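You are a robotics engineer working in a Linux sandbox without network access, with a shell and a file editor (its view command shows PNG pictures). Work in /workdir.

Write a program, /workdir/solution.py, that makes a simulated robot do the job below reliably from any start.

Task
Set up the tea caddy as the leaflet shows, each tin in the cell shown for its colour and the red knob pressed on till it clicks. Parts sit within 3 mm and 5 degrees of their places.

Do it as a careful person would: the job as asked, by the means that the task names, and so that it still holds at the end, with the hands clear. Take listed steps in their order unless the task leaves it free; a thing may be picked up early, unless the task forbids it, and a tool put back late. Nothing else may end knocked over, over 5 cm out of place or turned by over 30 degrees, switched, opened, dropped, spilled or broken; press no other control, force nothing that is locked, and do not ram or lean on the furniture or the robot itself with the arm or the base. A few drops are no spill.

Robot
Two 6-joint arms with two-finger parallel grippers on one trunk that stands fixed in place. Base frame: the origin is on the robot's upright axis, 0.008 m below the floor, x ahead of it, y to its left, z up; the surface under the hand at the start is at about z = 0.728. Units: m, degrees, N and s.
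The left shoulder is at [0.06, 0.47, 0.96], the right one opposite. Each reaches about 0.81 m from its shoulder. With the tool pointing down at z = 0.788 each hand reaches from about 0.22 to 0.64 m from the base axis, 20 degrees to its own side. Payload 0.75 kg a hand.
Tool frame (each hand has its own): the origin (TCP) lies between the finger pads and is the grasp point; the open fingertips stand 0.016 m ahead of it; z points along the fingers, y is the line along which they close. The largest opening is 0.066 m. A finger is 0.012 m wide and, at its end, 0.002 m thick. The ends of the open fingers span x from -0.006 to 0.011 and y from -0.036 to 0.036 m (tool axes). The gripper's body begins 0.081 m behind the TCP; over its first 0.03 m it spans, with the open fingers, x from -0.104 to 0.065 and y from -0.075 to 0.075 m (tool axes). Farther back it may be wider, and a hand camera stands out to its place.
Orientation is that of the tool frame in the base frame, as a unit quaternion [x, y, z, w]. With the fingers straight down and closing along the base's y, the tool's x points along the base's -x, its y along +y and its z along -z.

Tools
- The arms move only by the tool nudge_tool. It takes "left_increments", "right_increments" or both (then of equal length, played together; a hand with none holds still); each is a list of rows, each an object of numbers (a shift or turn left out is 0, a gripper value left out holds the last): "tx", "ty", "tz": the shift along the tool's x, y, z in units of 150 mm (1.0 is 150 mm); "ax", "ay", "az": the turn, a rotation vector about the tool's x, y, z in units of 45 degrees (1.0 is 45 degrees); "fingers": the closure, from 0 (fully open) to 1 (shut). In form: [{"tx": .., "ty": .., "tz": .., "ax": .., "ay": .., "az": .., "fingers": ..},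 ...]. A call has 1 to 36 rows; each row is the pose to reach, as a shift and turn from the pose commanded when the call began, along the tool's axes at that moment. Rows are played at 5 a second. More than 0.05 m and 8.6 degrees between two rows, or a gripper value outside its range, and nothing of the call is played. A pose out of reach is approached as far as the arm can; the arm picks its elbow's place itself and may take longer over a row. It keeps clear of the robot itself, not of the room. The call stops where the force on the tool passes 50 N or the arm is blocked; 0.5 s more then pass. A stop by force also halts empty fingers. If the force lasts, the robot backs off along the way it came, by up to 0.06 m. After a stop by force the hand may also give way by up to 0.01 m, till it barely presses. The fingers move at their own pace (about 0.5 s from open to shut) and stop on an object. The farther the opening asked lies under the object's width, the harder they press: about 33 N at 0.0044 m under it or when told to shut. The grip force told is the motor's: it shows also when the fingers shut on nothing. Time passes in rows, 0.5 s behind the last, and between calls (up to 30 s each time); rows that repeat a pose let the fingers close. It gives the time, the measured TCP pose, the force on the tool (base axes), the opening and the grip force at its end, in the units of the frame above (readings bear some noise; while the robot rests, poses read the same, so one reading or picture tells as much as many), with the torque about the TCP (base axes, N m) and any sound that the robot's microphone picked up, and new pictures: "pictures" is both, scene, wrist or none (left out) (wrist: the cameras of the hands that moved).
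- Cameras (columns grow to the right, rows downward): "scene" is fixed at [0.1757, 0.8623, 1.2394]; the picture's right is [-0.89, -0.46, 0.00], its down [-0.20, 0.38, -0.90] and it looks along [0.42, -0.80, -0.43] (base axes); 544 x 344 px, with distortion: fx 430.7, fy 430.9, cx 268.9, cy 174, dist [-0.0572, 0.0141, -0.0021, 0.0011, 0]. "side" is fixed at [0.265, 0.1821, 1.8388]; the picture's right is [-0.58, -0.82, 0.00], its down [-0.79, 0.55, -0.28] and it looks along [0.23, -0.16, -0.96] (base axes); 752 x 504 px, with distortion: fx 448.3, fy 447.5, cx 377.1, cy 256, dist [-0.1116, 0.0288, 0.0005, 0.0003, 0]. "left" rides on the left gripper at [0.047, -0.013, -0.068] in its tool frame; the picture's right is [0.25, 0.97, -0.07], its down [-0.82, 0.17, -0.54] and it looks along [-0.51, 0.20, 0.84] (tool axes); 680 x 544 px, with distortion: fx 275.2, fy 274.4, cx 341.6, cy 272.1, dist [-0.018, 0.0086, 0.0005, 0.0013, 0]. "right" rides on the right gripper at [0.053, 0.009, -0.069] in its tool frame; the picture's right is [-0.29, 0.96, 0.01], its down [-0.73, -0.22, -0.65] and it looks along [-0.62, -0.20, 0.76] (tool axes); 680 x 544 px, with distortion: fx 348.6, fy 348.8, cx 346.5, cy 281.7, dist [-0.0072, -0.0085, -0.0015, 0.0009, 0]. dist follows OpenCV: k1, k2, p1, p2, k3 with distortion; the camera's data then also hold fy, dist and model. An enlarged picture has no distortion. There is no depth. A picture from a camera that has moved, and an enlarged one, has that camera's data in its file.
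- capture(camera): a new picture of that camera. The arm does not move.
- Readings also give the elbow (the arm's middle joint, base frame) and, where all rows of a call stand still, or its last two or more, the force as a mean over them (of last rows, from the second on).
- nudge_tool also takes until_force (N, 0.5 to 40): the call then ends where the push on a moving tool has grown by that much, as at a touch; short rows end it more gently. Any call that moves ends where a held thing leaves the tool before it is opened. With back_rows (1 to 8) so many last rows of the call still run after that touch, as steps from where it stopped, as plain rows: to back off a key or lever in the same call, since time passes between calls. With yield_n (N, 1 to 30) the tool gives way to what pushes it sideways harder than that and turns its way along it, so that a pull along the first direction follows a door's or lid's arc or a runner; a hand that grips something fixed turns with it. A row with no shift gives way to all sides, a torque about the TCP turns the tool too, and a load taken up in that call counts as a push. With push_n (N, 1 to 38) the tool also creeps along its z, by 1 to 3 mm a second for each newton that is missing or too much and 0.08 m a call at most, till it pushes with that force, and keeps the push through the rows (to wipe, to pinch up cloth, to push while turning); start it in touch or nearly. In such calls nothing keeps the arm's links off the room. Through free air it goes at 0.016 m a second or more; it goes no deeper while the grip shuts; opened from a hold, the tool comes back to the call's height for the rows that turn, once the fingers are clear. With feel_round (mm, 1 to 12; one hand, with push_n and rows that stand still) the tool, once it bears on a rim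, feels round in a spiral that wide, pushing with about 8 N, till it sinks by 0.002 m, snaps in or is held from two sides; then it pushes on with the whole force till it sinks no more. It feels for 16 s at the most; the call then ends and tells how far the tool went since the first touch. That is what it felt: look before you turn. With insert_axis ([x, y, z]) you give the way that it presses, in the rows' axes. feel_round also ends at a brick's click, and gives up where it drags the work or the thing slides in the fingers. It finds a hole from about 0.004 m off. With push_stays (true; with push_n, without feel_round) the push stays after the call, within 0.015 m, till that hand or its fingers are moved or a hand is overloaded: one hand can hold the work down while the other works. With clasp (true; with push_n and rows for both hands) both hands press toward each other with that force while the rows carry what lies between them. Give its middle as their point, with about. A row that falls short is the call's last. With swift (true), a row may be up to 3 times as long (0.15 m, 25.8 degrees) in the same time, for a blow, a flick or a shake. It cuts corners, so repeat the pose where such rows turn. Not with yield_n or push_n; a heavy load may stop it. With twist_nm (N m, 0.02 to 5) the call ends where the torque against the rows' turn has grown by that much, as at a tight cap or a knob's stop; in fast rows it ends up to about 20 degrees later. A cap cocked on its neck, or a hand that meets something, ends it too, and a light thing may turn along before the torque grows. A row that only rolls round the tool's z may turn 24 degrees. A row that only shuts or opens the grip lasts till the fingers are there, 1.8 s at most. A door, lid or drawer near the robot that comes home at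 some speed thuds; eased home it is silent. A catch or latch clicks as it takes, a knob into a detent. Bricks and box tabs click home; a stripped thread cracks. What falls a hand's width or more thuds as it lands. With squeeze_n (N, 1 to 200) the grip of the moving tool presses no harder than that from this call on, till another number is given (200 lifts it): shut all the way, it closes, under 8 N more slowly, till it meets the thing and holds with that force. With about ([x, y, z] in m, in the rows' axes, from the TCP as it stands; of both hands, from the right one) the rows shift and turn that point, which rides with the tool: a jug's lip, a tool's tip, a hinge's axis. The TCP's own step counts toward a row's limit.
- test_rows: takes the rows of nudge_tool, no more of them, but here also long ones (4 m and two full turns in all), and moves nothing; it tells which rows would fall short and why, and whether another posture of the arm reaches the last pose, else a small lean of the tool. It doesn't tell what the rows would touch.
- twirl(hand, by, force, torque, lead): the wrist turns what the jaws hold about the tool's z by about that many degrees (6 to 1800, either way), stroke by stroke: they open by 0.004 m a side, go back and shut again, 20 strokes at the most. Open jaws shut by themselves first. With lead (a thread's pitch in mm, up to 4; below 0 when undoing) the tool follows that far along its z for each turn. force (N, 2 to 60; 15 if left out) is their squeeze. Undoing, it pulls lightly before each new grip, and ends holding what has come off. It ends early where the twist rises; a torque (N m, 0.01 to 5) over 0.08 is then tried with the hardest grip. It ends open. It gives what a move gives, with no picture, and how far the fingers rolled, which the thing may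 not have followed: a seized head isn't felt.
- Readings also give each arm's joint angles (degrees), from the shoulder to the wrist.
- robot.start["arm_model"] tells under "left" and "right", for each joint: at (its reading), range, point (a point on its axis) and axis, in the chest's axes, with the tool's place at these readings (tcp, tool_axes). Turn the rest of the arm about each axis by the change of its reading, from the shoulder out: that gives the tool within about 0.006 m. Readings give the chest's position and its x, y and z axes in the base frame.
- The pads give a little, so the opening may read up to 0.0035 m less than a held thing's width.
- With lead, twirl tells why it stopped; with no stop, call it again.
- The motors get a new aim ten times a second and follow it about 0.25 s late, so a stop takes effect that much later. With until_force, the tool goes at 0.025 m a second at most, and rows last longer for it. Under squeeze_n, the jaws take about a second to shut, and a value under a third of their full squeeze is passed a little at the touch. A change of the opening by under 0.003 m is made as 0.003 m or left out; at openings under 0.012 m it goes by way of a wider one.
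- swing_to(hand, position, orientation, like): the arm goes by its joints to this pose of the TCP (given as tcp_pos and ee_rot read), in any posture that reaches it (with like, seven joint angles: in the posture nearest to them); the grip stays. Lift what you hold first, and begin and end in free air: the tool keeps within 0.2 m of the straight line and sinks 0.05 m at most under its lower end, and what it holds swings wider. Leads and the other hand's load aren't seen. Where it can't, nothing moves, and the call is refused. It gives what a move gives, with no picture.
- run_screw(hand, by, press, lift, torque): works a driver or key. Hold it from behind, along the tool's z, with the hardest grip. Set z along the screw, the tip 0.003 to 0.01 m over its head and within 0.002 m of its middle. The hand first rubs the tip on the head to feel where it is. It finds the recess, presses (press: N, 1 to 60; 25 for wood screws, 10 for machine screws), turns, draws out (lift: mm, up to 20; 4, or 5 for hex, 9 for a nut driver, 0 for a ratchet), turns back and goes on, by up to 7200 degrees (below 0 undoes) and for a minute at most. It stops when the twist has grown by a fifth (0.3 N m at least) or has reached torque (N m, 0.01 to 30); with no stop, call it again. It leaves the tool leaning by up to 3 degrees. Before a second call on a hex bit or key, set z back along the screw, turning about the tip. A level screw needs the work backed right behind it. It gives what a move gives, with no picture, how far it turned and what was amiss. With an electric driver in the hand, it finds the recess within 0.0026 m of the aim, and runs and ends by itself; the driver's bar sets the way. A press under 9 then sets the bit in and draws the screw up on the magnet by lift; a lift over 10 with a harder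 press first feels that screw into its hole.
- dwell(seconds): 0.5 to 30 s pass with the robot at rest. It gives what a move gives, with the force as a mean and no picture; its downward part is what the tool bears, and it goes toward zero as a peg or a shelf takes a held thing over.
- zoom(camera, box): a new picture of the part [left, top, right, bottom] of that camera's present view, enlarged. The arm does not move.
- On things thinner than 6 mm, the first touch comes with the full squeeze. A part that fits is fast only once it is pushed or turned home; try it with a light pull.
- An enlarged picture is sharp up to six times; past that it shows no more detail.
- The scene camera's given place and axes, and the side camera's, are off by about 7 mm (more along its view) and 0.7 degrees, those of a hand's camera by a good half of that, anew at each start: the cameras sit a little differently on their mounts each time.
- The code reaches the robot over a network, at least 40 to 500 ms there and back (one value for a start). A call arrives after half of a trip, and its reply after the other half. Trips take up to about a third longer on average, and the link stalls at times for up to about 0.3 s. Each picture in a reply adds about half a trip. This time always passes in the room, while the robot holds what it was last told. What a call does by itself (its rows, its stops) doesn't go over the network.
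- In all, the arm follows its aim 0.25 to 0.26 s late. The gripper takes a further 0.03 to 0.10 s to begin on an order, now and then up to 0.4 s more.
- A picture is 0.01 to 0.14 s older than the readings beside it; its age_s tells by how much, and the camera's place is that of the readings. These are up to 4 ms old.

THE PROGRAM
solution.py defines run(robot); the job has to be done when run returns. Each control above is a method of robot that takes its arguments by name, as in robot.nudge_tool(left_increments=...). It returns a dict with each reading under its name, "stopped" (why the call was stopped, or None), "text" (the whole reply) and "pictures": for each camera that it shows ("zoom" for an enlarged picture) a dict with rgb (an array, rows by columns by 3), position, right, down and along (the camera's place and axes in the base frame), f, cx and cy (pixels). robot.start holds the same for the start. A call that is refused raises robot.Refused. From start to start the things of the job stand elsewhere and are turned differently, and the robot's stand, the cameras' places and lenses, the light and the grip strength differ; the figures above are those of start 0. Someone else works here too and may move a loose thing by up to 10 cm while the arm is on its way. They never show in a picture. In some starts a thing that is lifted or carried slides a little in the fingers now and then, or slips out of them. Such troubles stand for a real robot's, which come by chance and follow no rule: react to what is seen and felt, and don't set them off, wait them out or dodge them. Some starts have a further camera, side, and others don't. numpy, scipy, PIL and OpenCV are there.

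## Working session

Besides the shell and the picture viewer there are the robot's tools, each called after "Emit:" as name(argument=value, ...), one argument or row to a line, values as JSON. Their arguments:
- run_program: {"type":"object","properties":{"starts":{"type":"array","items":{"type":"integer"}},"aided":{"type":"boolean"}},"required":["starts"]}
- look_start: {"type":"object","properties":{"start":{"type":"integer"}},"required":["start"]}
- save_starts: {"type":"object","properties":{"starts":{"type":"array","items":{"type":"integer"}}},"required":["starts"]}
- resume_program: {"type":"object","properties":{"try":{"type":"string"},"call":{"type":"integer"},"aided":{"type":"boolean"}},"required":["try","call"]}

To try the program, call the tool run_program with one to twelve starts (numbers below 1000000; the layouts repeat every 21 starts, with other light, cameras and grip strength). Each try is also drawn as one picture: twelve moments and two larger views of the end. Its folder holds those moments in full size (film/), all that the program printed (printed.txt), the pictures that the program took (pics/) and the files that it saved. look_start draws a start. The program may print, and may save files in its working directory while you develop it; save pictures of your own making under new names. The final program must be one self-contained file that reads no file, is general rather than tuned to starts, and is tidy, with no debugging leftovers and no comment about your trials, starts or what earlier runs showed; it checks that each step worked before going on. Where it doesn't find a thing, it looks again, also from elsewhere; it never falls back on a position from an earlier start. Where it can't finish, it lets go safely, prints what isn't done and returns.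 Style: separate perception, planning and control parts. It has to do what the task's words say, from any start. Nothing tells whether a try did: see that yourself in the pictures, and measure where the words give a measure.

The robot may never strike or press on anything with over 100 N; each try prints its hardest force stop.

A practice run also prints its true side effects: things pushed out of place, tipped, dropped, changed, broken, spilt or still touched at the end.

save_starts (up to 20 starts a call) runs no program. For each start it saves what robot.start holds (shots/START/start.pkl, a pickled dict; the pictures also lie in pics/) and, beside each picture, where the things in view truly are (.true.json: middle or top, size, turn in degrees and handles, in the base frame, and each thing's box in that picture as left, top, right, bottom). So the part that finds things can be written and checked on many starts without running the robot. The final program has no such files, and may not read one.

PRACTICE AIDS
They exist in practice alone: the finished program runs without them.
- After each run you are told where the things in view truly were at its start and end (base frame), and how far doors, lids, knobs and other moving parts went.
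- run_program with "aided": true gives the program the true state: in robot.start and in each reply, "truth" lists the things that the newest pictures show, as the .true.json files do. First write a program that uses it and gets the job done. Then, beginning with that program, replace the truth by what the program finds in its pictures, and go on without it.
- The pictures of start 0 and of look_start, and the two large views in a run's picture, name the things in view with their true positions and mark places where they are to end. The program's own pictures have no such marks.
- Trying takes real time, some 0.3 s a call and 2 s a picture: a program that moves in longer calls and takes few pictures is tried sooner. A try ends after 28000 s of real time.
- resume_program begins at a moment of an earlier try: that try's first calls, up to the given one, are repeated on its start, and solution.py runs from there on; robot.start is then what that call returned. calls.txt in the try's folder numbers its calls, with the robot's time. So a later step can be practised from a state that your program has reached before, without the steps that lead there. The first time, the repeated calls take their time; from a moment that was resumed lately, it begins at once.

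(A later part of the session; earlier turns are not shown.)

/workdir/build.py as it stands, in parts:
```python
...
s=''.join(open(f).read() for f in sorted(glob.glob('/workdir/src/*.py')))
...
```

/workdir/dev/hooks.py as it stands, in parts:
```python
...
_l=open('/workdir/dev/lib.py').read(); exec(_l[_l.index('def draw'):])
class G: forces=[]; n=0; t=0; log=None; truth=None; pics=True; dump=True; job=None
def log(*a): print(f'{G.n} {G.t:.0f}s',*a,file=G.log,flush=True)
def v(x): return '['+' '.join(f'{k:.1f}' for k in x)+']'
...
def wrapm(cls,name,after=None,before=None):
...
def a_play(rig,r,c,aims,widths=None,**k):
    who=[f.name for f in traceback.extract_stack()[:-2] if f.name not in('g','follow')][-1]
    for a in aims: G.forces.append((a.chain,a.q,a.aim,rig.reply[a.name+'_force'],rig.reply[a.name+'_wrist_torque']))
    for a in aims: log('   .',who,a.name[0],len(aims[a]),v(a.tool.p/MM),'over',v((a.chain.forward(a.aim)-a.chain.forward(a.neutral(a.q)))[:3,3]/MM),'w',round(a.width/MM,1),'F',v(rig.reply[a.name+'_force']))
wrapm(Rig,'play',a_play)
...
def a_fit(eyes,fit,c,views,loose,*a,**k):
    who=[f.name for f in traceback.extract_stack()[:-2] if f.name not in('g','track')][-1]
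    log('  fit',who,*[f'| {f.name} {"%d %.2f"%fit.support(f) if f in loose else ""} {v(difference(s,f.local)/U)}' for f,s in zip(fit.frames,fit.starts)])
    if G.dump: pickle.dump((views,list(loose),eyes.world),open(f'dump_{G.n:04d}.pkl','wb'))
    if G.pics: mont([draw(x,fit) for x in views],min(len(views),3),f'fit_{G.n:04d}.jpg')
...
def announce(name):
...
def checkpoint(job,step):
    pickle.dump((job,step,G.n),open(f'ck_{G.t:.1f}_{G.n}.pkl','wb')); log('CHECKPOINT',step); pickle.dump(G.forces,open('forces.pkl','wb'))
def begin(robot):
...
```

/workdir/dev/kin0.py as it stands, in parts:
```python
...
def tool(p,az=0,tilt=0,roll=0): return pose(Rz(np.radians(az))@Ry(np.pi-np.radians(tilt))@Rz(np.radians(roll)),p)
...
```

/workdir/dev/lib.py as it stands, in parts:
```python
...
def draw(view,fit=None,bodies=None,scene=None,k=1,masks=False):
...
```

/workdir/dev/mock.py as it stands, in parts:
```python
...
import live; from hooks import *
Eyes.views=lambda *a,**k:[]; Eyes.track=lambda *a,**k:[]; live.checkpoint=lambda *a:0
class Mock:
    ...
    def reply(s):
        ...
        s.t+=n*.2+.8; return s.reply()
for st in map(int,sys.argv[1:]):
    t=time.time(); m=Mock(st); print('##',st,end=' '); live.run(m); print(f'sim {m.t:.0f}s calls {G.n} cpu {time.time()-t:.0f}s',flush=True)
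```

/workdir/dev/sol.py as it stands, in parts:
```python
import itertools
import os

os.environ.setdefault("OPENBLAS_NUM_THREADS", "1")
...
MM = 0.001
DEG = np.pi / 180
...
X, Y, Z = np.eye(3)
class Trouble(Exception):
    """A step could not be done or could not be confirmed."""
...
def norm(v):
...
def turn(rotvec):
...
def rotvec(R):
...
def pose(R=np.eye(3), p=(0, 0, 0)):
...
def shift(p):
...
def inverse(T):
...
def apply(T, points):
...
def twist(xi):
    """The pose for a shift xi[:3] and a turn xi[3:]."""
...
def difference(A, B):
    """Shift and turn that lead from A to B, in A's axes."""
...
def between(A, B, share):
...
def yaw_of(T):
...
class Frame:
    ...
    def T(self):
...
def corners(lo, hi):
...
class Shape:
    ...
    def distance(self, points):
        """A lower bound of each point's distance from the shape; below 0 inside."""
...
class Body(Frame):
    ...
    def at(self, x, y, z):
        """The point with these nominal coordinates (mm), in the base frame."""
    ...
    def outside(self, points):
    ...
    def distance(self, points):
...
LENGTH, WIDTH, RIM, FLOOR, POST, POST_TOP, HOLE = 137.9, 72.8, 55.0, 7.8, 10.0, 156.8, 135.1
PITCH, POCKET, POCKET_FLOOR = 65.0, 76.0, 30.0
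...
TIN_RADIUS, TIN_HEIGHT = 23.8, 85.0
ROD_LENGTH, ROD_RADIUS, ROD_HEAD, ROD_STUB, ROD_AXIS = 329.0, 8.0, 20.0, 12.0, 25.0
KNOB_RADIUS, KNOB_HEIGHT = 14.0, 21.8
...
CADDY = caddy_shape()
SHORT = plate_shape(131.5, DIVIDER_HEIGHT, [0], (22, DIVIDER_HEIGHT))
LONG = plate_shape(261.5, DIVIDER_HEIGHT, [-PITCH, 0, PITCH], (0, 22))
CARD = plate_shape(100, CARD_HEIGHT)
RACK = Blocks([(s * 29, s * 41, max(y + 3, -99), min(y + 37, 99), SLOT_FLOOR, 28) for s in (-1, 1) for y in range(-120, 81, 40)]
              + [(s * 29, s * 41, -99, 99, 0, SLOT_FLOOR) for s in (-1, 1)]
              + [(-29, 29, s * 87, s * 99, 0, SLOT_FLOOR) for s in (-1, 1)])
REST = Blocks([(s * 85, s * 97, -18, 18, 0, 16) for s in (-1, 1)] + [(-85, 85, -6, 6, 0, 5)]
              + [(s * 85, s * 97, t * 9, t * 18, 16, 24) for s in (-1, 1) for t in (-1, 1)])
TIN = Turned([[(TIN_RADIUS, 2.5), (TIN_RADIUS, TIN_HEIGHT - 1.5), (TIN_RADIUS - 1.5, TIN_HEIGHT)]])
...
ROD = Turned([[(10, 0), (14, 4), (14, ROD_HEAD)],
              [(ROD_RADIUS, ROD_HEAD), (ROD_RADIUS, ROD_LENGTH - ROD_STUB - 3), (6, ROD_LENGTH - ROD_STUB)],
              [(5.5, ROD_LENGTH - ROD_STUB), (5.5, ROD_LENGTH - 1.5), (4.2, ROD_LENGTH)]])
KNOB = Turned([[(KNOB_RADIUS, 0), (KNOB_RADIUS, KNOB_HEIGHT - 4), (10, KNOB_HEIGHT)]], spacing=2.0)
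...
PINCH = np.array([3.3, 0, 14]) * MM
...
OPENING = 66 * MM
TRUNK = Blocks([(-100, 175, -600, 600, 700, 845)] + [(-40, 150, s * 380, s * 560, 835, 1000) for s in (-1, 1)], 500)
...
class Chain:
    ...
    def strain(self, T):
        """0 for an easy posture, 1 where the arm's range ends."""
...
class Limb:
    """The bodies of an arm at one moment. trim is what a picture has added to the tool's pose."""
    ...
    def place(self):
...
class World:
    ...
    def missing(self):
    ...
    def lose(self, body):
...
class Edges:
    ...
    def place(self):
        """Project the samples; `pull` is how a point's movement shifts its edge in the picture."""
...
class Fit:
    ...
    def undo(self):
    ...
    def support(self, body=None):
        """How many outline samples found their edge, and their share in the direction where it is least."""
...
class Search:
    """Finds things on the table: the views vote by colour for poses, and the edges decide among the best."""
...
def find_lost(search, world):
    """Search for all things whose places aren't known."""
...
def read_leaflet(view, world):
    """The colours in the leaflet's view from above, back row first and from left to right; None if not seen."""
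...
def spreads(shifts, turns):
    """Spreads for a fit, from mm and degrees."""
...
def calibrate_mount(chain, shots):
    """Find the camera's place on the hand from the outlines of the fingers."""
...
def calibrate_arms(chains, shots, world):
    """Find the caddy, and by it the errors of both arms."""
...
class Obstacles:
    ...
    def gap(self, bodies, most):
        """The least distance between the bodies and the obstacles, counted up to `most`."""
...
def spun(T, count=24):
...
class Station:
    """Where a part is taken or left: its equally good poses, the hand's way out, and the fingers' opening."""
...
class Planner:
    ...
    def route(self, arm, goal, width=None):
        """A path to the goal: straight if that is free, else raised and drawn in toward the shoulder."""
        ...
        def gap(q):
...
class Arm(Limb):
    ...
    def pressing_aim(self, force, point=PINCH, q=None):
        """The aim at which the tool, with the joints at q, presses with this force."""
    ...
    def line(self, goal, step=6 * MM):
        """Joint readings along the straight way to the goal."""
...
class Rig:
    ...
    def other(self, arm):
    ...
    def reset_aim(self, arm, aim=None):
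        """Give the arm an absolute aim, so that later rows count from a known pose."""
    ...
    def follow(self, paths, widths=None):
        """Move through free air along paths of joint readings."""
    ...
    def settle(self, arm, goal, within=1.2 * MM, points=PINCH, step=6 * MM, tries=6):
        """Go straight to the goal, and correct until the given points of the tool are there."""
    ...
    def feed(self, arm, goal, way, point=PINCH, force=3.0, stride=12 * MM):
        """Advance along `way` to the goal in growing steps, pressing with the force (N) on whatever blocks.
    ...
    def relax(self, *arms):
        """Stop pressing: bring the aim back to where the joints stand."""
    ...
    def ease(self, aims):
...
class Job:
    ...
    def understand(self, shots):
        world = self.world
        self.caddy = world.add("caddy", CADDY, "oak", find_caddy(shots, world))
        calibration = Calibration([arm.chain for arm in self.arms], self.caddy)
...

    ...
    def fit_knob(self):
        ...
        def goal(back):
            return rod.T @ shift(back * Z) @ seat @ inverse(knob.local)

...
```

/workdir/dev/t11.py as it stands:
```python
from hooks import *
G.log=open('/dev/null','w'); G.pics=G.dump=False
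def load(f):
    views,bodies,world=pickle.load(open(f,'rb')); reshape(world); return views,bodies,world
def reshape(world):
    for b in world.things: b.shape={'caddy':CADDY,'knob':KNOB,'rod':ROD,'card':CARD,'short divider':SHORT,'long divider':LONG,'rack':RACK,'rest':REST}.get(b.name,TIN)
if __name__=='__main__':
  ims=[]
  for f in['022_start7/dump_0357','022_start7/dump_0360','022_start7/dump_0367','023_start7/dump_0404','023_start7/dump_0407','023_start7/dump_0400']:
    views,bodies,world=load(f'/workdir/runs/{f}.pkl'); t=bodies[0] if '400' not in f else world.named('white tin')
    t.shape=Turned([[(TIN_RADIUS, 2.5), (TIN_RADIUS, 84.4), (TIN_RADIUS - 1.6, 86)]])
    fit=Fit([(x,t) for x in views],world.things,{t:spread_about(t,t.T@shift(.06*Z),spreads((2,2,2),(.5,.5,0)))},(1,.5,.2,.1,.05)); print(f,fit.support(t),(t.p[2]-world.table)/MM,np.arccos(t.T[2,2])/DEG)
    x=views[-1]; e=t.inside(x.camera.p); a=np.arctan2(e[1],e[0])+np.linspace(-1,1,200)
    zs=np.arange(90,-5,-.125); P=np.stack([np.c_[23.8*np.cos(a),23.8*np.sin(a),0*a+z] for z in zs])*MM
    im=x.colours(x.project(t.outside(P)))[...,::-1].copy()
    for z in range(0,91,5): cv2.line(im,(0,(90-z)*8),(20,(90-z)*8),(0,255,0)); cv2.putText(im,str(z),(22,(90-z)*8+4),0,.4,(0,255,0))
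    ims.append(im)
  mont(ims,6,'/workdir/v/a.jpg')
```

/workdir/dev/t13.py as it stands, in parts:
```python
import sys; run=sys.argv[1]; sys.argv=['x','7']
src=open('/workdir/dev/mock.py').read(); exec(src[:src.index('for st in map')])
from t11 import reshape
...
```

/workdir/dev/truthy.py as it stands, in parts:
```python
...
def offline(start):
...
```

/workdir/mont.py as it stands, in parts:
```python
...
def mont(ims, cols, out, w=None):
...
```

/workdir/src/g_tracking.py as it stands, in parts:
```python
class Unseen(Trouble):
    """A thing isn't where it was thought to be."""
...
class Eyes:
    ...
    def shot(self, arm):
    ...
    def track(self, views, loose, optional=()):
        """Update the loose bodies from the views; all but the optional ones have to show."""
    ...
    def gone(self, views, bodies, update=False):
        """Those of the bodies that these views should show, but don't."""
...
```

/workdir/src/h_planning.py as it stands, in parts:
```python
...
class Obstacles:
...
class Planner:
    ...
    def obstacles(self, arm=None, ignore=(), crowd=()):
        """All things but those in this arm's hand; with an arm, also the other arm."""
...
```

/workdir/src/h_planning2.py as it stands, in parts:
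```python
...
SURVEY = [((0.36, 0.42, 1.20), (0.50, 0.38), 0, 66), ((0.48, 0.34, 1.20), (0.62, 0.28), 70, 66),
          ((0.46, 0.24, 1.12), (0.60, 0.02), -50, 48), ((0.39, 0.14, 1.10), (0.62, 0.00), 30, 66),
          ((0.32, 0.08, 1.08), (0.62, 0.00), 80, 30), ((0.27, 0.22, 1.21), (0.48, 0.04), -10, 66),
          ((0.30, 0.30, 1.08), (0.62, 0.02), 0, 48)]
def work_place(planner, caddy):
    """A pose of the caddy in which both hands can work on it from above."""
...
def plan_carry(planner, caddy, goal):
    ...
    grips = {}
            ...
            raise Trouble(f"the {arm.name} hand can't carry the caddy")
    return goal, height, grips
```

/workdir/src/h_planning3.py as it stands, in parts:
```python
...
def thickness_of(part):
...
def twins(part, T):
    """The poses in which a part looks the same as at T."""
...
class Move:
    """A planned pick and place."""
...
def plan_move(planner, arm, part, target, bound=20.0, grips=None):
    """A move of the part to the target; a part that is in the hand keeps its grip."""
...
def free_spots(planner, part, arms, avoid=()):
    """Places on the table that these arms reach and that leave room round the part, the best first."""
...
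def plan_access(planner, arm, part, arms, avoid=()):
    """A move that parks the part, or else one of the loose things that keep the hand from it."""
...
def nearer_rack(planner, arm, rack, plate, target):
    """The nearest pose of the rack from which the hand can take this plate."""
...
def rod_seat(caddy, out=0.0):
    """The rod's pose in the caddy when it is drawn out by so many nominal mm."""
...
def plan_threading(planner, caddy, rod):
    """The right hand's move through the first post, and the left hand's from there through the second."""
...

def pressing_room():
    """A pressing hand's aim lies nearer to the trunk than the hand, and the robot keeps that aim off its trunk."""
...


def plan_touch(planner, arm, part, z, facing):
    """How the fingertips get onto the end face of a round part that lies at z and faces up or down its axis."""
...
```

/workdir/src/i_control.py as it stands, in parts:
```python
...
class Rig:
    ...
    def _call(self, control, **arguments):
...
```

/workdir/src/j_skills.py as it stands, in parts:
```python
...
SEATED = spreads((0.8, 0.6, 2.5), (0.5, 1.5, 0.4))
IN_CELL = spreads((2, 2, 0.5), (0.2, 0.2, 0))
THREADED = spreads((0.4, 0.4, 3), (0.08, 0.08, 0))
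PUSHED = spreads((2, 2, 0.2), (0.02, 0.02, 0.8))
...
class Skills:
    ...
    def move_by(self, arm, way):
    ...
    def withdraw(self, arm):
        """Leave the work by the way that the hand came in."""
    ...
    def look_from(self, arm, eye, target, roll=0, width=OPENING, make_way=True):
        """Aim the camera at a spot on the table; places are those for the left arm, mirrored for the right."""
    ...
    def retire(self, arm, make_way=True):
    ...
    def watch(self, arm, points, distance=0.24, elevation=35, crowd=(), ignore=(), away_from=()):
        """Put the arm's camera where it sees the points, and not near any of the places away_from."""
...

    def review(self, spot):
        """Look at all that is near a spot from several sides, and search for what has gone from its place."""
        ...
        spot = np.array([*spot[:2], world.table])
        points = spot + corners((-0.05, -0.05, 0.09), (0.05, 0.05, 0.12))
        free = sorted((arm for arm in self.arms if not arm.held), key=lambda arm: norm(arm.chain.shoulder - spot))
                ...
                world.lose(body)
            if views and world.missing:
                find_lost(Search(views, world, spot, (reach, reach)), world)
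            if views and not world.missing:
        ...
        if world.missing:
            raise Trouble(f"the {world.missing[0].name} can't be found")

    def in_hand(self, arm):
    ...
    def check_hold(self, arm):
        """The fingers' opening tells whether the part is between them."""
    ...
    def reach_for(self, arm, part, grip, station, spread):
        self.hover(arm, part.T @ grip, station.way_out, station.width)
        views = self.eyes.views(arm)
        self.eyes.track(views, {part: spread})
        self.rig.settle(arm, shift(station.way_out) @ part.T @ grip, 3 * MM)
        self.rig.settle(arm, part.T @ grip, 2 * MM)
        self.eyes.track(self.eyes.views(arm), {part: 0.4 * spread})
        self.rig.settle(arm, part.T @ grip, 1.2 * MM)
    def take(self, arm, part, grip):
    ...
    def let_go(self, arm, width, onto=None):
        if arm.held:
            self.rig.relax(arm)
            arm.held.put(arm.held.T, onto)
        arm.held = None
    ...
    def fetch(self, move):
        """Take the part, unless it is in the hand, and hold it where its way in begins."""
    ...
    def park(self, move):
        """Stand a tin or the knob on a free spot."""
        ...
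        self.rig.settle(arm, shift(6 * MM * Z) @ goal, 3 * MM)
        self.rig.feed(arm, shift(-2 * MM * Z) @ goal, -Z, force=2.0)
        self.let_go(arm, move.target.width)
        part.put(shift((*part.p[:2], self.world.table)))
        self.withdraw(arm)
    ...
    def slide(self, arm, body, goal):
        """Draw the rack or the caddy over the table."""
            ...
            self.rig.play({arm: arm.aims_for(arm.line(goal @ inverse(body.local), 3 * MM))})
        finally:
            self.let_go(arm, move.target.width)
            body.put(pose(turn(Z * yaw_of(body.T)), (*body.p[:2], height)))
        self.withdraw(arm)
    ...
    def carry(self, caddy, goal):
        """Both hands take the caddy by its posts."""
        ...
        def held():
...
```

```bash
cd /workdir && rm src/j_job.py && cat > src/k_job.py <<'E'


# =============================================================================
# The job
# =============================================================================

ATTEMPTS = 6


class Job(Skills):
    def __init__(self, robot):
        super().__init__(robot)
        self.shots, self.order, self.bench, self.rack_home = [], None, None, None

    # ---- getting to know the scene ----

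    def survey(self):
        """Look over the table with both hands; each further survey adds pictures from other places."""
        world, again = self.world, len(self.shots) // (2 * len(SURVEY))
        aside = 0.05 * bool(again) * turn(Z * 2.1 * again) @ X
        for arm in self.arms:
            self.rig.reset_aim(arm)
        for arm in sorted(self.arms, key=lambda a: -a.tool.p[2]):
            self.retire(arm)
        for arm in self.arms:
            for eye, target, roll, width in SURVEY:
                self.look_from(arm, eye + aside / 2, target + 2 * aside[:2], roll, width * MM)
                self.shots.append(self.eyes.shot(arm))
            self.retire(arm)
        shots = self.shots[-4 * len(SURVEY):]
        if world.caddy.lost:
            for arm in self.arms:
                calibrate_mount(arm.chain, [shot for shot in shots if shot.limb.chain is arm.chain])
            calibrate_arms([arm.chain for arm in self.arms], shots, world)
        for arm in self.arms:
            arm.place()
        readings = [order for order in (read_leaflet(shot.view, world) for shot in shots) if order]
        self.order = max(readings, key=readings.count, default=self.order)
        find_lost(Search([shot.view for shot in shots], world), world)
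        if world.missing or not self.order:
            raise Trouble(f"the {world.missing[0].name if world.missing else 'leaflet'} isn't found")
        self.shots = []

    # ---- keeping the caddy within reach ----

    def clear_bench(self):
        """Stand aside the tins and the knob where they would be too close to the caddy."""
        ghost = Body("caddy", CADDY, "oak", self.bench, self.world.scale)
        for _ in range(6):
            near = [b for b in self.world.small if ghost.distance(b.outside(b.shape.skin)).min() < 45 * MM]
            if near and not self.right.held:
                self.park(plan_access(self.planner, self.right, near[0], self.users_of(near[0]), [ghost]))

    def users_of(self, part):
        return self.arms if part is self.world.knob else [self.right]

    def bring_caddy(self):
        """Both hands have to reach all of the caddy from above; bring it near, and back if it gets moved."""
        caddy = self.world.caddy
        for _ in range(4):
            if self.bench is not None and np.all(np.abs(difference(self.bench, caddy.T)) < spreads(20, 9)):
                return
            self.bench = work_place(self.planner, caddy)
            self.clear_bench()
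            free = [arm for arm in self.arms if not arm.held]
            if len(free) == 2 and self.world.rod.parent is not caddy:
                self.carry(caddy, self.bench)
            else:
                self.slide(free[0], caddy, self.bench)

    # ---- dividers, card and tins ----

    def seat(self, x, y, z=FLOOR, yaw=0):
        return pose(turn(Z * yaw * DEG), np.array([x, y, z]) * MM * self.world.scale)

    def cell(self, k):
        return self.seat((k % 4 - 1.5) * PITCH, (0.5 - k // 4) * PITCH)

    def align(self, arm, focus, optional=()):
        """Measure where the held part and the caddy are, with both cameras."""
        self.check_hold(arm)
        views = self.eyes.views(arm) + self.eyes.views(self.rig.other(arm), focus)
        self.eyes.track(views, {self.world.caddy: PUSHED, arm.held: self.in_hand(arm)}, optional)

    def post_watcher(self, move, focus):
        """Put the other hand's camera on the focus points, out of the way of the move."""
        crowd = move.arm.bodies + self.planner.ghost(move.arm, move.poses[-1] @ move.grip, move.target.width).bodies
        if not self.watch(self.rig.other(move.arm), focus, crowd=crowd, ignore=[move.part]):
            raise Trouble(f"no place from which to watch the {move.part.name}")

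    def leave_seated(self, move, seat, spread):
        """Let go, back off and return how far the part sits from its seat, in the seat's axes."""
        arm, part, caddy = move.arm, move.part, self.world.caddy
        self.check_hold(arm)
        self.let_go(arm, move.target.width, caddy)
        part.local = seat
        self.move_by(arm, 45 * MM * Z)
        views = self.eyes.views(arm) + self.eyes.views(self.rig.other(arm), part.outside(part.shape.vertices))
        self.eyes.track(views, {caddy: PUSHED, part: spread})
        return difference(seat, part.local)

    def insert(self, arm, seat, out, depth, lead, focus):
        """Guide the held part's leading points into an opening that lies `depth` from its seat along `out`."""
        part, caddy, rig = arm.held, self.world.caddy, self.rig

        def goal(back):
            return caddy.T @ shift(back * out) @ seat @ inverse(part.local)

        self.align(arm, focus)
        for slack in np.linspace(3, 5, 6) * MM:
            way = -caddy.T[:3, :3] @ out
            rig.settle(arm, goal(depth + 7 * MM), 2.5 * MM, apply(part.local, lead))
            self.align(arm, focus)
            rig.settle(arm, goal(depth + 2.5 * MM), 1.1 * MM, apply(part.local, lead))
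            if rig.feed(arm, goal(-0.5 * MM), way, apply(part.local, lead).mean(0)) < slack:
                rig.relax(arm)
                self.align(arm, focus, [part])
                if rig.feed(arm, goal(slack - MM), way, apply(part.local, lead).mean(0)) < slack:
                    return
        raise Trouble(f"the {part.name} doesn't go in")

    def slot_in(self, part, seat):
        """Lower a divider or the card into its grooves."""
        arm, caddy, rack = self.left, self.world.caddy, self.world.rack
        depth = RIM * MM * caddy.scale - seat[2, 3]
        hover = ((POST_TOP if part.shape is LONG else RIM) * caddy.scale + 12) * MM
        target = Station(twins(part, caddy.T @ seat), hover * Z, thickness_of(part) + 8 * MM)
        move = plan_move(self.planner, arm, part, target, 10)
        if move is None and part.parent is rack:
            self.rack_home = rack.T if self.rack_home is None else self.rack_home
            self.slide(arm, rack, nearer_rack(self.planner, arm, rack, part, target))
        move = move or plan_move(self.planner, arm, part, target)
        if move is None:
            raise Trouble(f"no grip for the {part.name}")
        seat = inverse(caddy.T) @ move.poses[-1]
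        foot = np.outer((-1, 0, 1), X) * part.shape.vertices[:, 0].max() * part.scale
        focus = apply(move.poses[-1], np.vstack([foot + (depth + rise * MM) * Z for rise in (3, 25)]))
        self.fetch(move)
        self.post_watcher(move, focus)
        self.insert(arm, seat, Z, depth, foot, focus)
        if apply(twist(self.leave_seated(move, seat, SEATED)), foot)[:, 2].max() > 2.5 * MM:
            raise Trouble(f"the {part.name} isn't down")

    def return_rack(self):
        rack = self.world.rack
        if self.rack_home is not None and norm(rack.p - self.rack_home[:3, 3]) > 25 * MM:
            self.slide(self.left, rack, self.rack_home)

    def plan_small(self, arm, part, target):
        """A move for a tin or the knob; the right hand first stands things elsewhere if that gives a better grip."""
        for bound in (20,) * 4 if part.parent else (4, 8, 12, 20, 20):
            move = plan_move(self.planner, arm, part, target, bound)
            if move:
                return move
            self.park(plan_access(self.planner, arm if arm.held else self.right, part, self.users_of(part)))
        raise Trouble(f"no grip for the {part.name}")

    def stand_in(self, tin, seat):
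        """Stand a tin in the middle of its cell."""
        arm, caddy, rig = self.right, self.world.caddy, self.rig
        target = Station(spun(caddy.T @ seat), (TIN_HEIGHT * tin.scale + 20) * MM * Z, thickness_of(tin) + 8 * MM)
        move = self.plan_small(arm, tin, target)
        seat = inverse(caddy.T) @ move.poses[-1]
        focus = apply(move.poses[-1], corners((-18, -18, 55), (18, 18, TIN_HEIGHT)) * MM * tin.scale)
        self.fetch(move)
        self.post_watcher(move, focus)

        def goal(rise):
            return shift(rise * Z) @ caddy.T @ seat @ inverse(tin.local)

        self.align(arm, focus)
        for rise in (target.way_out[2] - 5 * MM, RIM * MM, 7 * MM):
            rig.settle(arm, goal(rise), 2.5 * MM, tin.local[:3, 3])
        self.align(arm, focus)
        for within in np.geomspace(0.8, 2, 9) * MM:
            rig.follow({arm: arm.line(goal(2 * MM))})
            if norm(difference(shift(2 * MM * Z) @ caddy.T @ seat, tin.T)[:3] * (1, 1, 0.5)) < within:
                break
        if norm(self.leave_seated(move, seat, IN_CELL)[:2]) > 2.2 * MM:
            raise Trouble(f"the {tin.name} stands off the middle of its cell")

    def check_tins(self):
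        """Placing a tin may have shifted its neighbour, and the rod will bar the way to them."""
        caddy, tins = self.world.caddy, [self.world.tins[colour] for colour in self.order]
        lids = np.array([tin.at(0, 0, TIN_HEIGHT + 2) for tin in tins])
        if not self.right.held:
            for arm in self.arms:
                self.watch(arm, lids, 0.26, 50, self.rig.other(arm).bodies)
            self.eyes.track(self.eyes.views(self.left, lids) + self.eyes.views(self.right, lids),
                            {caddy: PUSHED, **dict.fromkeys(tins, 0.5 * IN_CELL)}, tins)
        for k, tin in enumerate(tins):
            if tin.parent is not caddy or norm(difference(self.cell(k), tin.local)[:2]) > 2.5 * MM:
                self.stand_in(tin, self.cell(k))

    # ---- the handle ----

    def lead_through(self, move, face):
        """Lead the rod's tip through the post whose near face lies at this x of the caddy."""
        caddy, tip = self.world.caddy, ROD_LENGTH * MM * self.world.scale * Z[None]
        seat = inverse(caddy.T) @ move.poses[-1]
        focus = caddy.outside(corners((face + 3, -10, HOLE - 10), (face + 40, 10, HOLE + 10)) * MM)
        self.post_watcher(move, focus)
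        self.insert(move.arm, seat, X, face * MM * caddy.scale - apply(seat, tip)[0, 0], tip, focus)

    def thread_rod(self):
        """The right hand leads the rod through its post; the left takes it over and leads it through the other."""
        caddy, rod, left, right = self.world.caddy, self.world.rod, self.left, self.right
        if rod.parent is caddy:
            return
        if not left.held:
            first, second = plan_threading(self.planner, caddy, rod)
            self.fetch(first)
            self.lead_through(first, LENGTH + POST)
            rod.local = rod.local @ pose(turn(Z * yaw_of(inverse(first.poses[-1]) @ second.poses[-1])))
            above = Station([rod.T], -45 * MM * (rod.T @ second.grip)[:3, 2], second.target.width)
            self.reach_for(left, rod, second.grip, above, self.in_hand(right))
            self.take(left, rod, second.grip)
            right.held, right.exit, left.exit = None, (-right.tool.T[:3, 2], apply(right.tool.T, -45 * MM * Z)), None
            self.let_go(right, first.target.width)
            self.withdraw(right)
        move = plan_rod_home(self.planner, caddy, rod)
        seat = inverse(caddy.T) @ move.poses[-1]
        self.lead_through(move, -LENGTH)
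        self.leave_seated(move, seat, THREADED)

    def touch(self, arm, part, z, facing):
        """Bring the fingertips close to the end face of the rod or the knob."""
        move, rod = plan_touch(self.planner, arm, part, z, facing), self.world.rod
        grip = inverse(part.T) @ move.poses[0] @ move.grip
        self.hover(arm, part.T @ grip, move.source.way_out, OPENING)
        self.eyes.track(self.eyes.views(arm), {self.world.caddy: PUSHED, rod: THREADED}, [rod])
        self.rig.grip({arm: move.source.width})
        self.rig.settle(arm, shift(0.1 * move.source.way_out) @ part.T @ grip, 1.5 * MM)
        return grip

    def squeeze_handle(self, goals):
        """Press knob and rod together ever harder, until the knob clicks."""
        rig, axis = self.rig, self.world.rod.T[:3, 2]
        joints = {arm: arm.line(goal)[-1] for arm, goal in goals.items()}
        try:
            for force in (0, 2, *range(4, 29, 3)):
                rig.ease({arm: arm.pressing_aim(-force * arm.chain.side * axis, q=q) for arm, q in joints.items()})
                if rig.clicks or rig.reply["left_force"] @ axis > 33:
                    break
        finally:
            rig.relax(*self.arms)

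    def fit_knob(self):
        """The left hand presses the knob on while the right one backs the rod's head."""
        rig, left, right = self.rig, self.left, self.right
        caddy, knob, rod = self.world.caddy, self.world.knob, self.world.rod
        seat = shift((ROD_LENGTH - ROD_STUB) * MM * rod.scale * Z)

        def home():
            """The rod's pose when its head lies against the post."""
            return rod.T @ shift(difference(rod.local, rod_seat(caddy))[2] * Z)

        def on_stub(back):
            return home() @ shift(back * Z) @ seat @ inverse(knob.local)

        if knob.parent is not rod:
            target = Station(spun(home() @ seat), 50 * MM * rod.T[:3, 2], thickness_of(knob) + 16 * MM, crowd=pressing_room())
            move = self.plan_small(left, knob, target)
            seat = inverse(home()) @ move.poses[-1]
            focus = apply(move.poses[-1], corners((-14, -14, 2), (14, 14, 50)) * MM)
            self.fetch(move)
            self.post_watcher(move, focus)
            self.align(left, focus)
            rig.settle(left, on_stub(32 * MM), 2 * MM, knob.local[:3, 3])
            self.align(left, focus)
            backing = self.touch(right, rod, 0, -1)
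            rig.feed(right, home() @ shift(-MM * Z) @ backing, rod.T[:3, 2], force=1.5)
            self.check_hold(left)
            self.eyes.track(self.eyes.views(left), {caddy: PUSHED, rod: THREADED, knob: 0.3 * self.in_hand(left)}, [rod, knob])
            rig.settle(left, on_stub(15 * MM), 0.9 * MM, knob.local[:3, 3])
            rig.clicks = 0
            self.squeeze_handle({left: on_stub(3 * MM), right: home() @ backing})
            if not rig.clicks and norm(difference(home() @ seat, knob.T)[:3]) > 7 * MM:
                raise Trouble("the knob doesn't go onto the rod")
            self.let_go(left, target.width, rod)
            knob.local = seat
        elif not rig.clicks:
            backing, pressing = self.touch(right, rod, 0, -1), self.touch(left, knob, KNOB_HEIGHT, 1)
            self.squeeze_handle({left: home() @ knob.local @ pressing, right: home() @ backing})
        for arm in self.arms:
            self.withdraw(arm)
        if not rig.clicks:
            self.eyes.track(self.eyes.views(left), {caddy: PUSHED, knob: THREADED})
            raise Trouble("the knob hasn't clicked")

    def clear_hands(self):
        for arm in self.arms:
            self.retire(arm)

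    # ---- the order of the work, and what to do about trouble ----

    def steps(self):
        """The steps in the leaflet's order: a description, the action and the part that it needs."""
        world = self.world
        shorts = sorted(world.shorts, key=lambda plate: norm(plate.p - self.left.chain.shoulder))
        plates = [(plate, self.seat((1 - k) * PITCH, 0, yaw=90)) for k, plate in enumerate(shorts)]
        plates += [(world.long, self.seat(0, 0)), (world.card, self.seat(0, POCKET, POCKET_FLOOR))]
        tins = [(world.tins[colour], self.cell(k)) for k, colour in enumerate(self.order)]
        return [*((f"slot in the {plate.name}", partial(self.slot_in, plate, seat), plate) for plate, seat in plates),
                ("put the rack back", self.return_rack, None),
                *((f"stand the {tin.name} in its cell", partial(self.stand_in, tin, seat), tin) for tin, seat in tins),
                ("check the tins", self.check_tins, None), ("thread the rod", self.thread_rod, world.rod),
                ("press on the knob", self.fit_knob, world.knob), ("take the hands away", self.clear_hands, None)]

    def prepare(self, part):
        """Before work on a part, the hands hold nothing else and the caddy is within reach."""
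        for arm in self.arms:
            if arm.held and (arm.held is not part or (part is self.world.knob and arm is self.right)):
                self.park(plan_access(self.planner, arm, arm.held, self.users_of(arm.held)))
        if part is not self.world.knob and self.left.held is not self.world.rod:
            self.bring_caddy()

    def recover(self, trouble):
        """Back out of the work and find out how things stand now."""
        world = self.world
        for arm in sorted(self.arms, key=lambda arm: bool(arm.held)):
            self.withdraw(arm)
            if arm.held:
                self.check_hold(arm)
        if not isinstance(trouble, Unseen):
            return
        body = trouble.body
        holder = [arm for arm in self.arms if arm.held is body]
        if holder:
            self.eyes.find_in_hand(holder[0], self.eyes.views(self.left) + self.eyes.views(self.right), self.in_hand(holder[0]))
        else:
            self.review(body.outside(body.shape.centre), body)

    def attempt(self, action, part=None):
        trouble = None
        for _ in range(ATTEMPTS):
            try:
                if trouble:
                    self.recover(trouble)
                if part:
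                    self.prepare(part)
                return action()
            except Trouble as new_trouble:
                trouble = new_trouble
                print(f"Trouble: {trouble}.")
        raise trouble

    def lay_down(self, arm):
        """Lower what the hand holds onto a free part of the table, and let go."""
        part, width = arm.held, min(arm.width + 20 * MM, OPENING)
        self.withdraw(arm)
        if arm is not self.left or part is not self.world.rod:
            low = part.outside(part.shape.vertices)[:, 2].min()
            for spot in free_spots(self.planner, part, [arm]):
                goal = shift(spot[:3, 3] - (*part.outside(part.shape.centre)[:2], low)) @ arm.tool.T
                if arm.chain.strain(goal) < 1 and self.planner.route(arm, shift(45 * MM * Z) @ goal):
                    self.hover(arm, goal, 45 * MM * Z)
                    self.rig.feed(arm, goal, -Z, force=2.0)
                    break
        self.let_go(arm, width)

    def give_up(self):
        for arm in self.arms:
            with contextlib.suppress(Trouble):
                if arm.held:
                    self.lay_down(arm)
                self.retire(arm)

    def work(self):
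        steps = [("find the parts and set up the caddy", self.survey, None)]
        try:
            self.attempt(self.survey)
            steps = self.steps()
            while steps:
                self.attempt(*steps[0][1:])
                steps.pop(0)
            print("The caddy is set up, and the knob has clicked.")
        except Trouble as trouble:
            self.give_up()
            print(f"Stopped because {trouble}. Not done: {', '.join(name for name, _, _ in steps)}.")


def run(robot):
    Job(robot).work()
E
python3 - <<'E'
from dev.ed import *
sub('src/a_geometry.py','import itertools\nimport os\n','import contextlib\nimport itertools\nimport os\nfrom functools import partial\n')
sub('src/k_job.py','''        world = self.world
        for arm in sorted(self.arms, key=lambda arm: bool''','''        for arm in sorted(self.arms, key=lambda arm: bool''')
f='src/j_skills.py'
sub(f,'''        if arm.held:
            self.rig.relax(arm)
''','''        if arm.held:
''')
sub(f,'''-Z, force=2.0)
''','''-Z, force=2.0)
        self.rig.relax(arm)
''')
sub(f,'''        finally:
            self.let_go(arm, move.target.width)''','''        finally:
            self.rig.relax(arm)
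            self.let_go(arm, move.target.width)''')
sub(f,'''        views = self.eyes.views(arm)
        self.eyes.track(views, {part: spread})
''','''        views = self.eyes.views(arm)
        self.eyes.track(views, {part: spread})
        for body in self.eyes.gone(views, [b for b in self.world.small if b is not part and norm(b.p - part.p) < 0.2]):
            raise Unseen(body)
''')
cut(f,'    def review(self','        points = spot','''    def review(self, suspect):
        """Look at all that is near a thing's last place from several sides, and search for what has gone."""
        world, views = self.world, []
        spot = np.array([*suspect.outside(suspect.shape.centre)[:2], world.table])
''')
sub(f,'''            if views and world.missing:
''','''            if suspect.parent and not world.missing and self.eyes.gone(views, [suspect]):
                world.lose(suspect)
            if views and world.missing:
''')
sub(f,'''raise Trouble(f"the {world.missing[0].name} can't be found")''','raise Unseen(world.missing[0])')
sub('src/k_job.py','self.review(body.outside(body.shape.centre), body)','self.review(body)')
sub('src/h_planning2.py','return goal, height, grips','return height, grips')
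app('src/g_tracking.py','''
    def find_in_hand(self, arm, views, spread):
        """Search for a part that has slid or swivelled between the pads."""
        part, before, options = arm.held, arm.held.local, []
        for angle, drop in itertools.product(range(-60, 61, 12), (0, 10 * MM)):
            part.local = shift(PINCH - drop * arm.tool.T[2, :3]) @ pose(turn(Y * angle * DEG)) @ shift(-PINCH) @ before
            fit = self.fit(views, {part: 2 * spread})
            options.append((np.prod(fit.support()) * (fit.support()[1] > 0.4), part.local))
            fit.undo()
        part.local = max([(1, before), *options], key=lambda option: option[0])[1]
''')
sub('src/h_planning3.py','def pressing_room','''def plan_rod_home(planner, caddy, rod):
    """The left hand's move that takes the rod home along its axis, without spinning it."""
    home = caddy.T @ rod_seat(caddy)
    home = home @ pose(turn(Z * yaw_of(inverse(home) @ rod.T)))
    return Move(planner.arms[0], rod, [Station([home], 0 * Z, thickness_of(rod) + 20 * MM)], (0, inverse(rod.local), [home]))


def pressing_room''')
f='dev/hooks.py'
cut(f,"            odd={","            return r","""            odd=[l for l in r.get('text','').split('\\n') if l and not l.startswith(('left_','right_','time','chest','truth')) and 'allow a turn' not in l]
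            if odd and k in('nudge_tool','swing_to','dwell'): log('!!',str(odd)[:300])
""")
sub(f,'dump=True','dump=False')
sub(f,"    for a in aims: G.forces.append((a.chain,a.q,a.aim,rig.reply[a.name+'_force'],rig.reply[a.name+'_wrist_torque']))\n","")
sub(f,"; pickle.dump(G.forces,open('forces.pkl','wb'))","")
sub(f,"    if G.dump: pickle","    if G.dump or G.pics and min(fit.support(b)[1] for b in loose)<.4 and who!='find_in_hand': pickle")
sub(f,"'rest':REST","\"rod's rest\":REST")
sub('dev/t11.py',"'rest':REST","\"rod's rest\":REST")
app(f,'''
import copyreg
_S={id(getattr(sol,n)):n for n in 'CADDY KNOB ROD CARD SHORT LONG RACK REST TIN TRUNK'.split()}
def _shape(n): return getattr(sol,n)
def _red(s): return (_shape,(_S[id(s)],)) if id(s) in _S else object.__reduce_ex__(s,2)
for _c in(Blocks,Turned): copyreg.pickle(_c,_red)
''')
open('dev/live.py','w').write('''from hooks import *
for n in ['survey','carry','slot_in','stand_in','park','slide','watch','thread_rod','fit_knob','touch','take','let_go','review','recover','check_tins','squeeze_handle','give_up']: announce(n)
def where(e): return '<'.join(f.name for f in traceback.extract_tb(e.__traceback__)[::-1] if 'sol.py' in f.filename and f.name!='attempt')
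_ca=sol.calibrate_arms
def ca(chains,shots,w): pickle.dump((shots,),open('shots.pkl','wb')); return _ca(chains,shots,w)
sol.calibrate_arms=ca
def pr(s):
    e=sys.exc_info()[1]; s=f'{G.n} {s[:110]} '+(where(e)[:45] if e and s[0]=='T' else ''); log('PRINT',s); print(s.replace("isn't where it was expected","unseen").replace('Trouble: the','').replace('Trouble: ',''),end='| ')
sol.print=pr
def a_gone(eyes,r,c,views,bodies,update=False):
    if r or update: log('  gone',[b.name for b in r],'of',len(bodies))
    if (r or update) and G.pics and views: pickle.dump((views,bodies,eyes.world),open(f'gone_{G.n:04d}.pkl','wb')); mont([draw(x,bodies=eyes.world.known) for x in views],min(len(views),3),f'gone_{G.n:04d}.jpg')
wrapm(Eyes,'gone',a_gone)
wrapm(Search,'accept',lambda s,r,c,b:log('  found',b.name,v(b.p/MM),v(rotvec(b.T[:3,:3])/DEG)))
wrapm(Job,'leave_seated',lambda j,r,c,m,*a:log('SEATED',m.part.name,v(r/U)))
def run(robot):
    P,job,step=begin(robot); mock=type(robot).__name__=='Mock'
    try:
        if step==0: job.attempt(job.survey)
        if step<=1: job.plan=[(n,getattr(a,'func',a).__name__,getattr(a,'args',()),p) for n,a,p in job.steps()]
        for k in range(max(step,1),len(job.plan)+1):
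            if not mock and k>step: job.rig._call(P.dwell,seconds=.5); checkpoint(job,k)
            n,a,args,p=job.plan[k-1]; job.attempt(partial(getattr(job,a),*args),p)
        print('DONE',G.n,end=' ')
    except Trouble as e: print('GAVE UP',end=' '); job.give_up()
    except Exception as e: log(traceback.format_exc()); print('CRASH',traceback.format_exc()[-400:])
    if not mock: pickle.dump(job.world,open('world.pkl','wb'))
''')
sub('dev/mock.py',"live.checkpoint=lambda *a:0","Eyes.gone=lambda *a,**k:[]; G.pics=False; sol.ATTEMPTS=1")
E
python3 build.py; bash dev/mockall.sh
```

```text
2343 lines
## 0 354  knob doesn't go onto the rod. fit_knob| GAVE UP sim 821s calls 360 cpu 13s
## 1 393  knob doesn't go onto the rod. fit_knob| GAVE UP sim 882s calls 399 cpu 13s
## 2 367  knob doesn't go onto the rod. fit_knob| GAVE UP sim 816s calls 373 cpu 14s
## 3 383  knob doesn't go onto the rod. fit_knob| GAVE UP sim 832s calls 397 cpu 14s
## 4 454  knob doesn't go onto the rod. fit_knob| GAVE UP sim 992s calls 467 cpu 15s
## 5 371 no free way for the left hand. travel<hover<reach_for<pick<fetch<fit_knob| GAVE UP sim 774s calls 373 cpu 13s
## 6 399  knob doesn't go onto the rod. fit_knob| GAVE UP sim 902s calls 406 cpu 16s
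## 7 359  knob doesn't go onto the rod. fit_knob| GAVE UP sim 799s calls 365 cpu 14s
## 8 391  knob doesn't go onto the rod. fit_knob| GAVE UP sim 867s calls 405 cpu 14s
## 9 370  knob doesn't go onto the rod. fit_knob| GAVE UP sim 847s calls 376 cpu 14s
## 10 367  knob doesn't go onto the rod. fit_knob| GAVE UP sim 802s calls 373 cpu 13s
## 11 427 no grip for the knob. plan_small<fit_knob| GAVE UP sim 879s calls 429 cpu 14s
## 12 373  knob doesn't go onto the rod. fit_knob| GAVE UP sim 843s calls 379 cpu 13s
## 13 380  knob doesn't go onto the rod. fit_knob| GAVE UP sim 847s calls 386 cpu 13s
## 14 374  knob doesn't go onto the rod. fit_knob| GAVE UP sim 809s calls 381 cpu 14s
## 15 369  knob doesn't go onto the rod. fit_knob| GAVE UP sim 817s calls 375 cpu 14s
## 16 375  knob doesn't go onto the rod. fit_knob| GAVE UP sim 809s calls 388 cpu 13s
## 17 0  left hand can't carry the caddy. plan_carry<carry<bring_caddy<prepare| GAVE UP sim 6s calls 2 cpu 0s
## 18 449  knob doesn't go onto the rod. fit_knob| GAVE UP sim 945s calls 455 cpu 15s
## 19 363  knob doesn't go onto the rod. fit_knob| GAVE UP sim 787s calls 370 cpu 13s
```

```bash
cd /workdir && python3 - <<'E'
from dev.ed import *
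sub('dev/mock.py',"for st in map","""def sq(job,goals):
    ax=job.world.rod.T[:3,2]; job.rig.clicks=1
    for a,g in goals.items():
        q=a.line(g)[-1]; L=Limb(a.chain,a.pressing_aim(-22*a.chain.side*ax,q=q),a.width); print(a.name[0],'%.0f'%(Obstacles([job.world.trunk],0).gap(L.outer,.09)/MM),'lean %.0f'%(np.arccos(abs(g[:3,2]@ax))/DEG),end=' ')
Job.squeeze_handle=sq
for st in map""")
E
cd dev; python3 mock.py 5 & python3 mock.py 11; wait; for s in 5 11; do sed -n '/FIT_KNOB/,$p' /tmp/mock$s/log.txt | grep -E "[A-Z]{4}|grip" | cut -c1-70; grep -A30 CARRY /tmp/mock$s/log.txt | grep carry | tail -2 | cut -c1-70; done; python3 - <<'E'
from hooks import *
job=offline(17); w=job.world; g=work_place(job.planner,w.caddy); print(g[:3,3]/MM,w.caddy.p/MM,yaw_of(w.caddy.T)/DEG,yaw_of(g)/DEG)
ob=job.planner.obstacles(ignore=[w.caddy])
for h in range(25,131,10): print(h,[round(ob.gap([Body('c',CADDY,'oak',shift(h*MM*Z)@between(w.caddy.T,g,s),w.scale)],.02)/MM) for s in np.linspace(0,1,12)])
print(w.rod.at(0,0,0)/MM,w.rod.at(0,0,329)/MM)
E
```

```text
## 5 371 no free way for the left hand. travel<hover<reach_for<pick<fetch<fit_knob| GAVE UP sim 774s calls 373 cpu 13s
## 11 427 no grip for the knob. plan_small<fit_knob| GAVE UP sim 879s calls 429 cpu 14s
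341 717s FIT_KNOB
341 717s PARK
346 730s TAKE right knob
347 731s    . grip r 2 [422.9 -117.2 751.3] over [-4.3 -1.6 -6.9] w 28
354 743s    . grip r 2 [424.0 -58.4 749.9] over [0.8 0.9 1.0] w 48.0 F
356 745s PARK
360 752s TAKE right knob
361 753s    . grip r 2 [424.1 -58.4 751.4] over [-2.6 -2.9 -7.5] w 28.
368 763s    . grip r 2 [423.8 -58.7 749.6] over [-0.0 -0.0 0.0] w 48.0
371 770s PRINT 371 Trouble: no free way for the left hand. travel<hove
371 770s GIVE_UP
31 62s    . carry l 5 [285.0 162.6 856.8] over [-2.7 2.0 -5.5] w 10.0 
31 62s    . carry r 5 [281.6 -122.7 856.5] over [-2.4 -2.0 -5.7] w 10.
367 778s FIT_KNOB
367 778s PARK
369 785s TAKE right knob
370 787s    . grip r 2 [468.0 -193.3 744.5] over [-4.5 -1.0 -6.6] w 29
377 798s    . grip r 2 [405.0 -80.2 742.4] over [0.0 0.0 -0.0] w 49.5 
379 800s PARK
381 804s TAKE right knob
382 805s    . grip r 2 [404.8 -80.3 744.3] over [-3.1 -2.7 -7.0] w 29.
389 816s    . grip r 2 [404.7 -80.5 742.1] over [0.1 0.1 0.1] w 49.5 F
391 818s PARK
393 822s TAKE right knob
394 823s    . grip r 2 [404.9 -81.0 744.2] over [-1.5 -4.2 -7.0] w 29.
401 834s    . grip r 2 [405.0 -80.1 742.2] over [0.1 0.1 0.1] w 49.5 F
403 836s PARK
405 840s TAKE right knob
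406 841s    . grip r 2 [404.7 -80.3 744.2] over [-3.1 -2.7 -7.0] w 29.
413 852s    . grip r 2 [404.6 -80.6 741.9] over [0.1 0.1 0.1] w 49.5 F
415 854s PARK
417 858s TAKE right knob
418 859s    . grip r 2 [404.9 -81.0 744.2] over [-1.5 -4.2 -7.0] w 29.
425 869s    . grip r 2 [405.0 -80.1 742.1] over [0.1 0.1 0.1] w 49.5 F
427 872s PRINT 427 Trouble: no grip for the knob. plan_small<fit_knob
427 872s GIVE_UP
28 57s    . carry l 6 [275.0 170.4 856.3] over [-2.6 2.1 -5.4] w 10.0 
28 57s    . carry r 5 [268.1 -130.1 854.6] over [-2.0 -2.1 -5.3] w 10.
[275.  40. 728.] [ 577.6 -116.7  728. ] -118.00000000000001 -90.0
25 [16, 20, 20, 4, -8, -3, -3, -6, -8, -4, 4, 20]
35 [16, 20, 20, 7, -3, -3, -3, -3, -6, 2, 9, 20]
45 [16, 20, 20, 11, 3, 3, 3, 3, 4, 4, 13, 20]
55 [16, 20, 20, 15, 13, 13, 13, 13, 13, 14, 18, 20]
65 [16, 20, 20, 20, 20, 20, 20, 20, 20, 20, 20, 20]
75 [16, 20, 20, 20, 20, 20, 20, 20, 20, 20, 20, 20]
85 [16, 20, 20, 20, 20, 20, 20, 20, 20, 20, 20, 20]
95 [16, 20, 20, 20, 20, 20, 20, 20, 20, 20, 20, 20]
105 [20, 20, 20, 20, 20, 20, 20, 20, 20, 20, 20, 20]
115 [20, 20, 20, 20, 20, 20, 20, 20, 20, 20, 20, 20]
125 [20, 20, 20, 20, 20, 20, 20, 20, 20, 20, 20, 20]
[ 368.2 -151.9  756.3] [475.8 151.9 733.7]
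```

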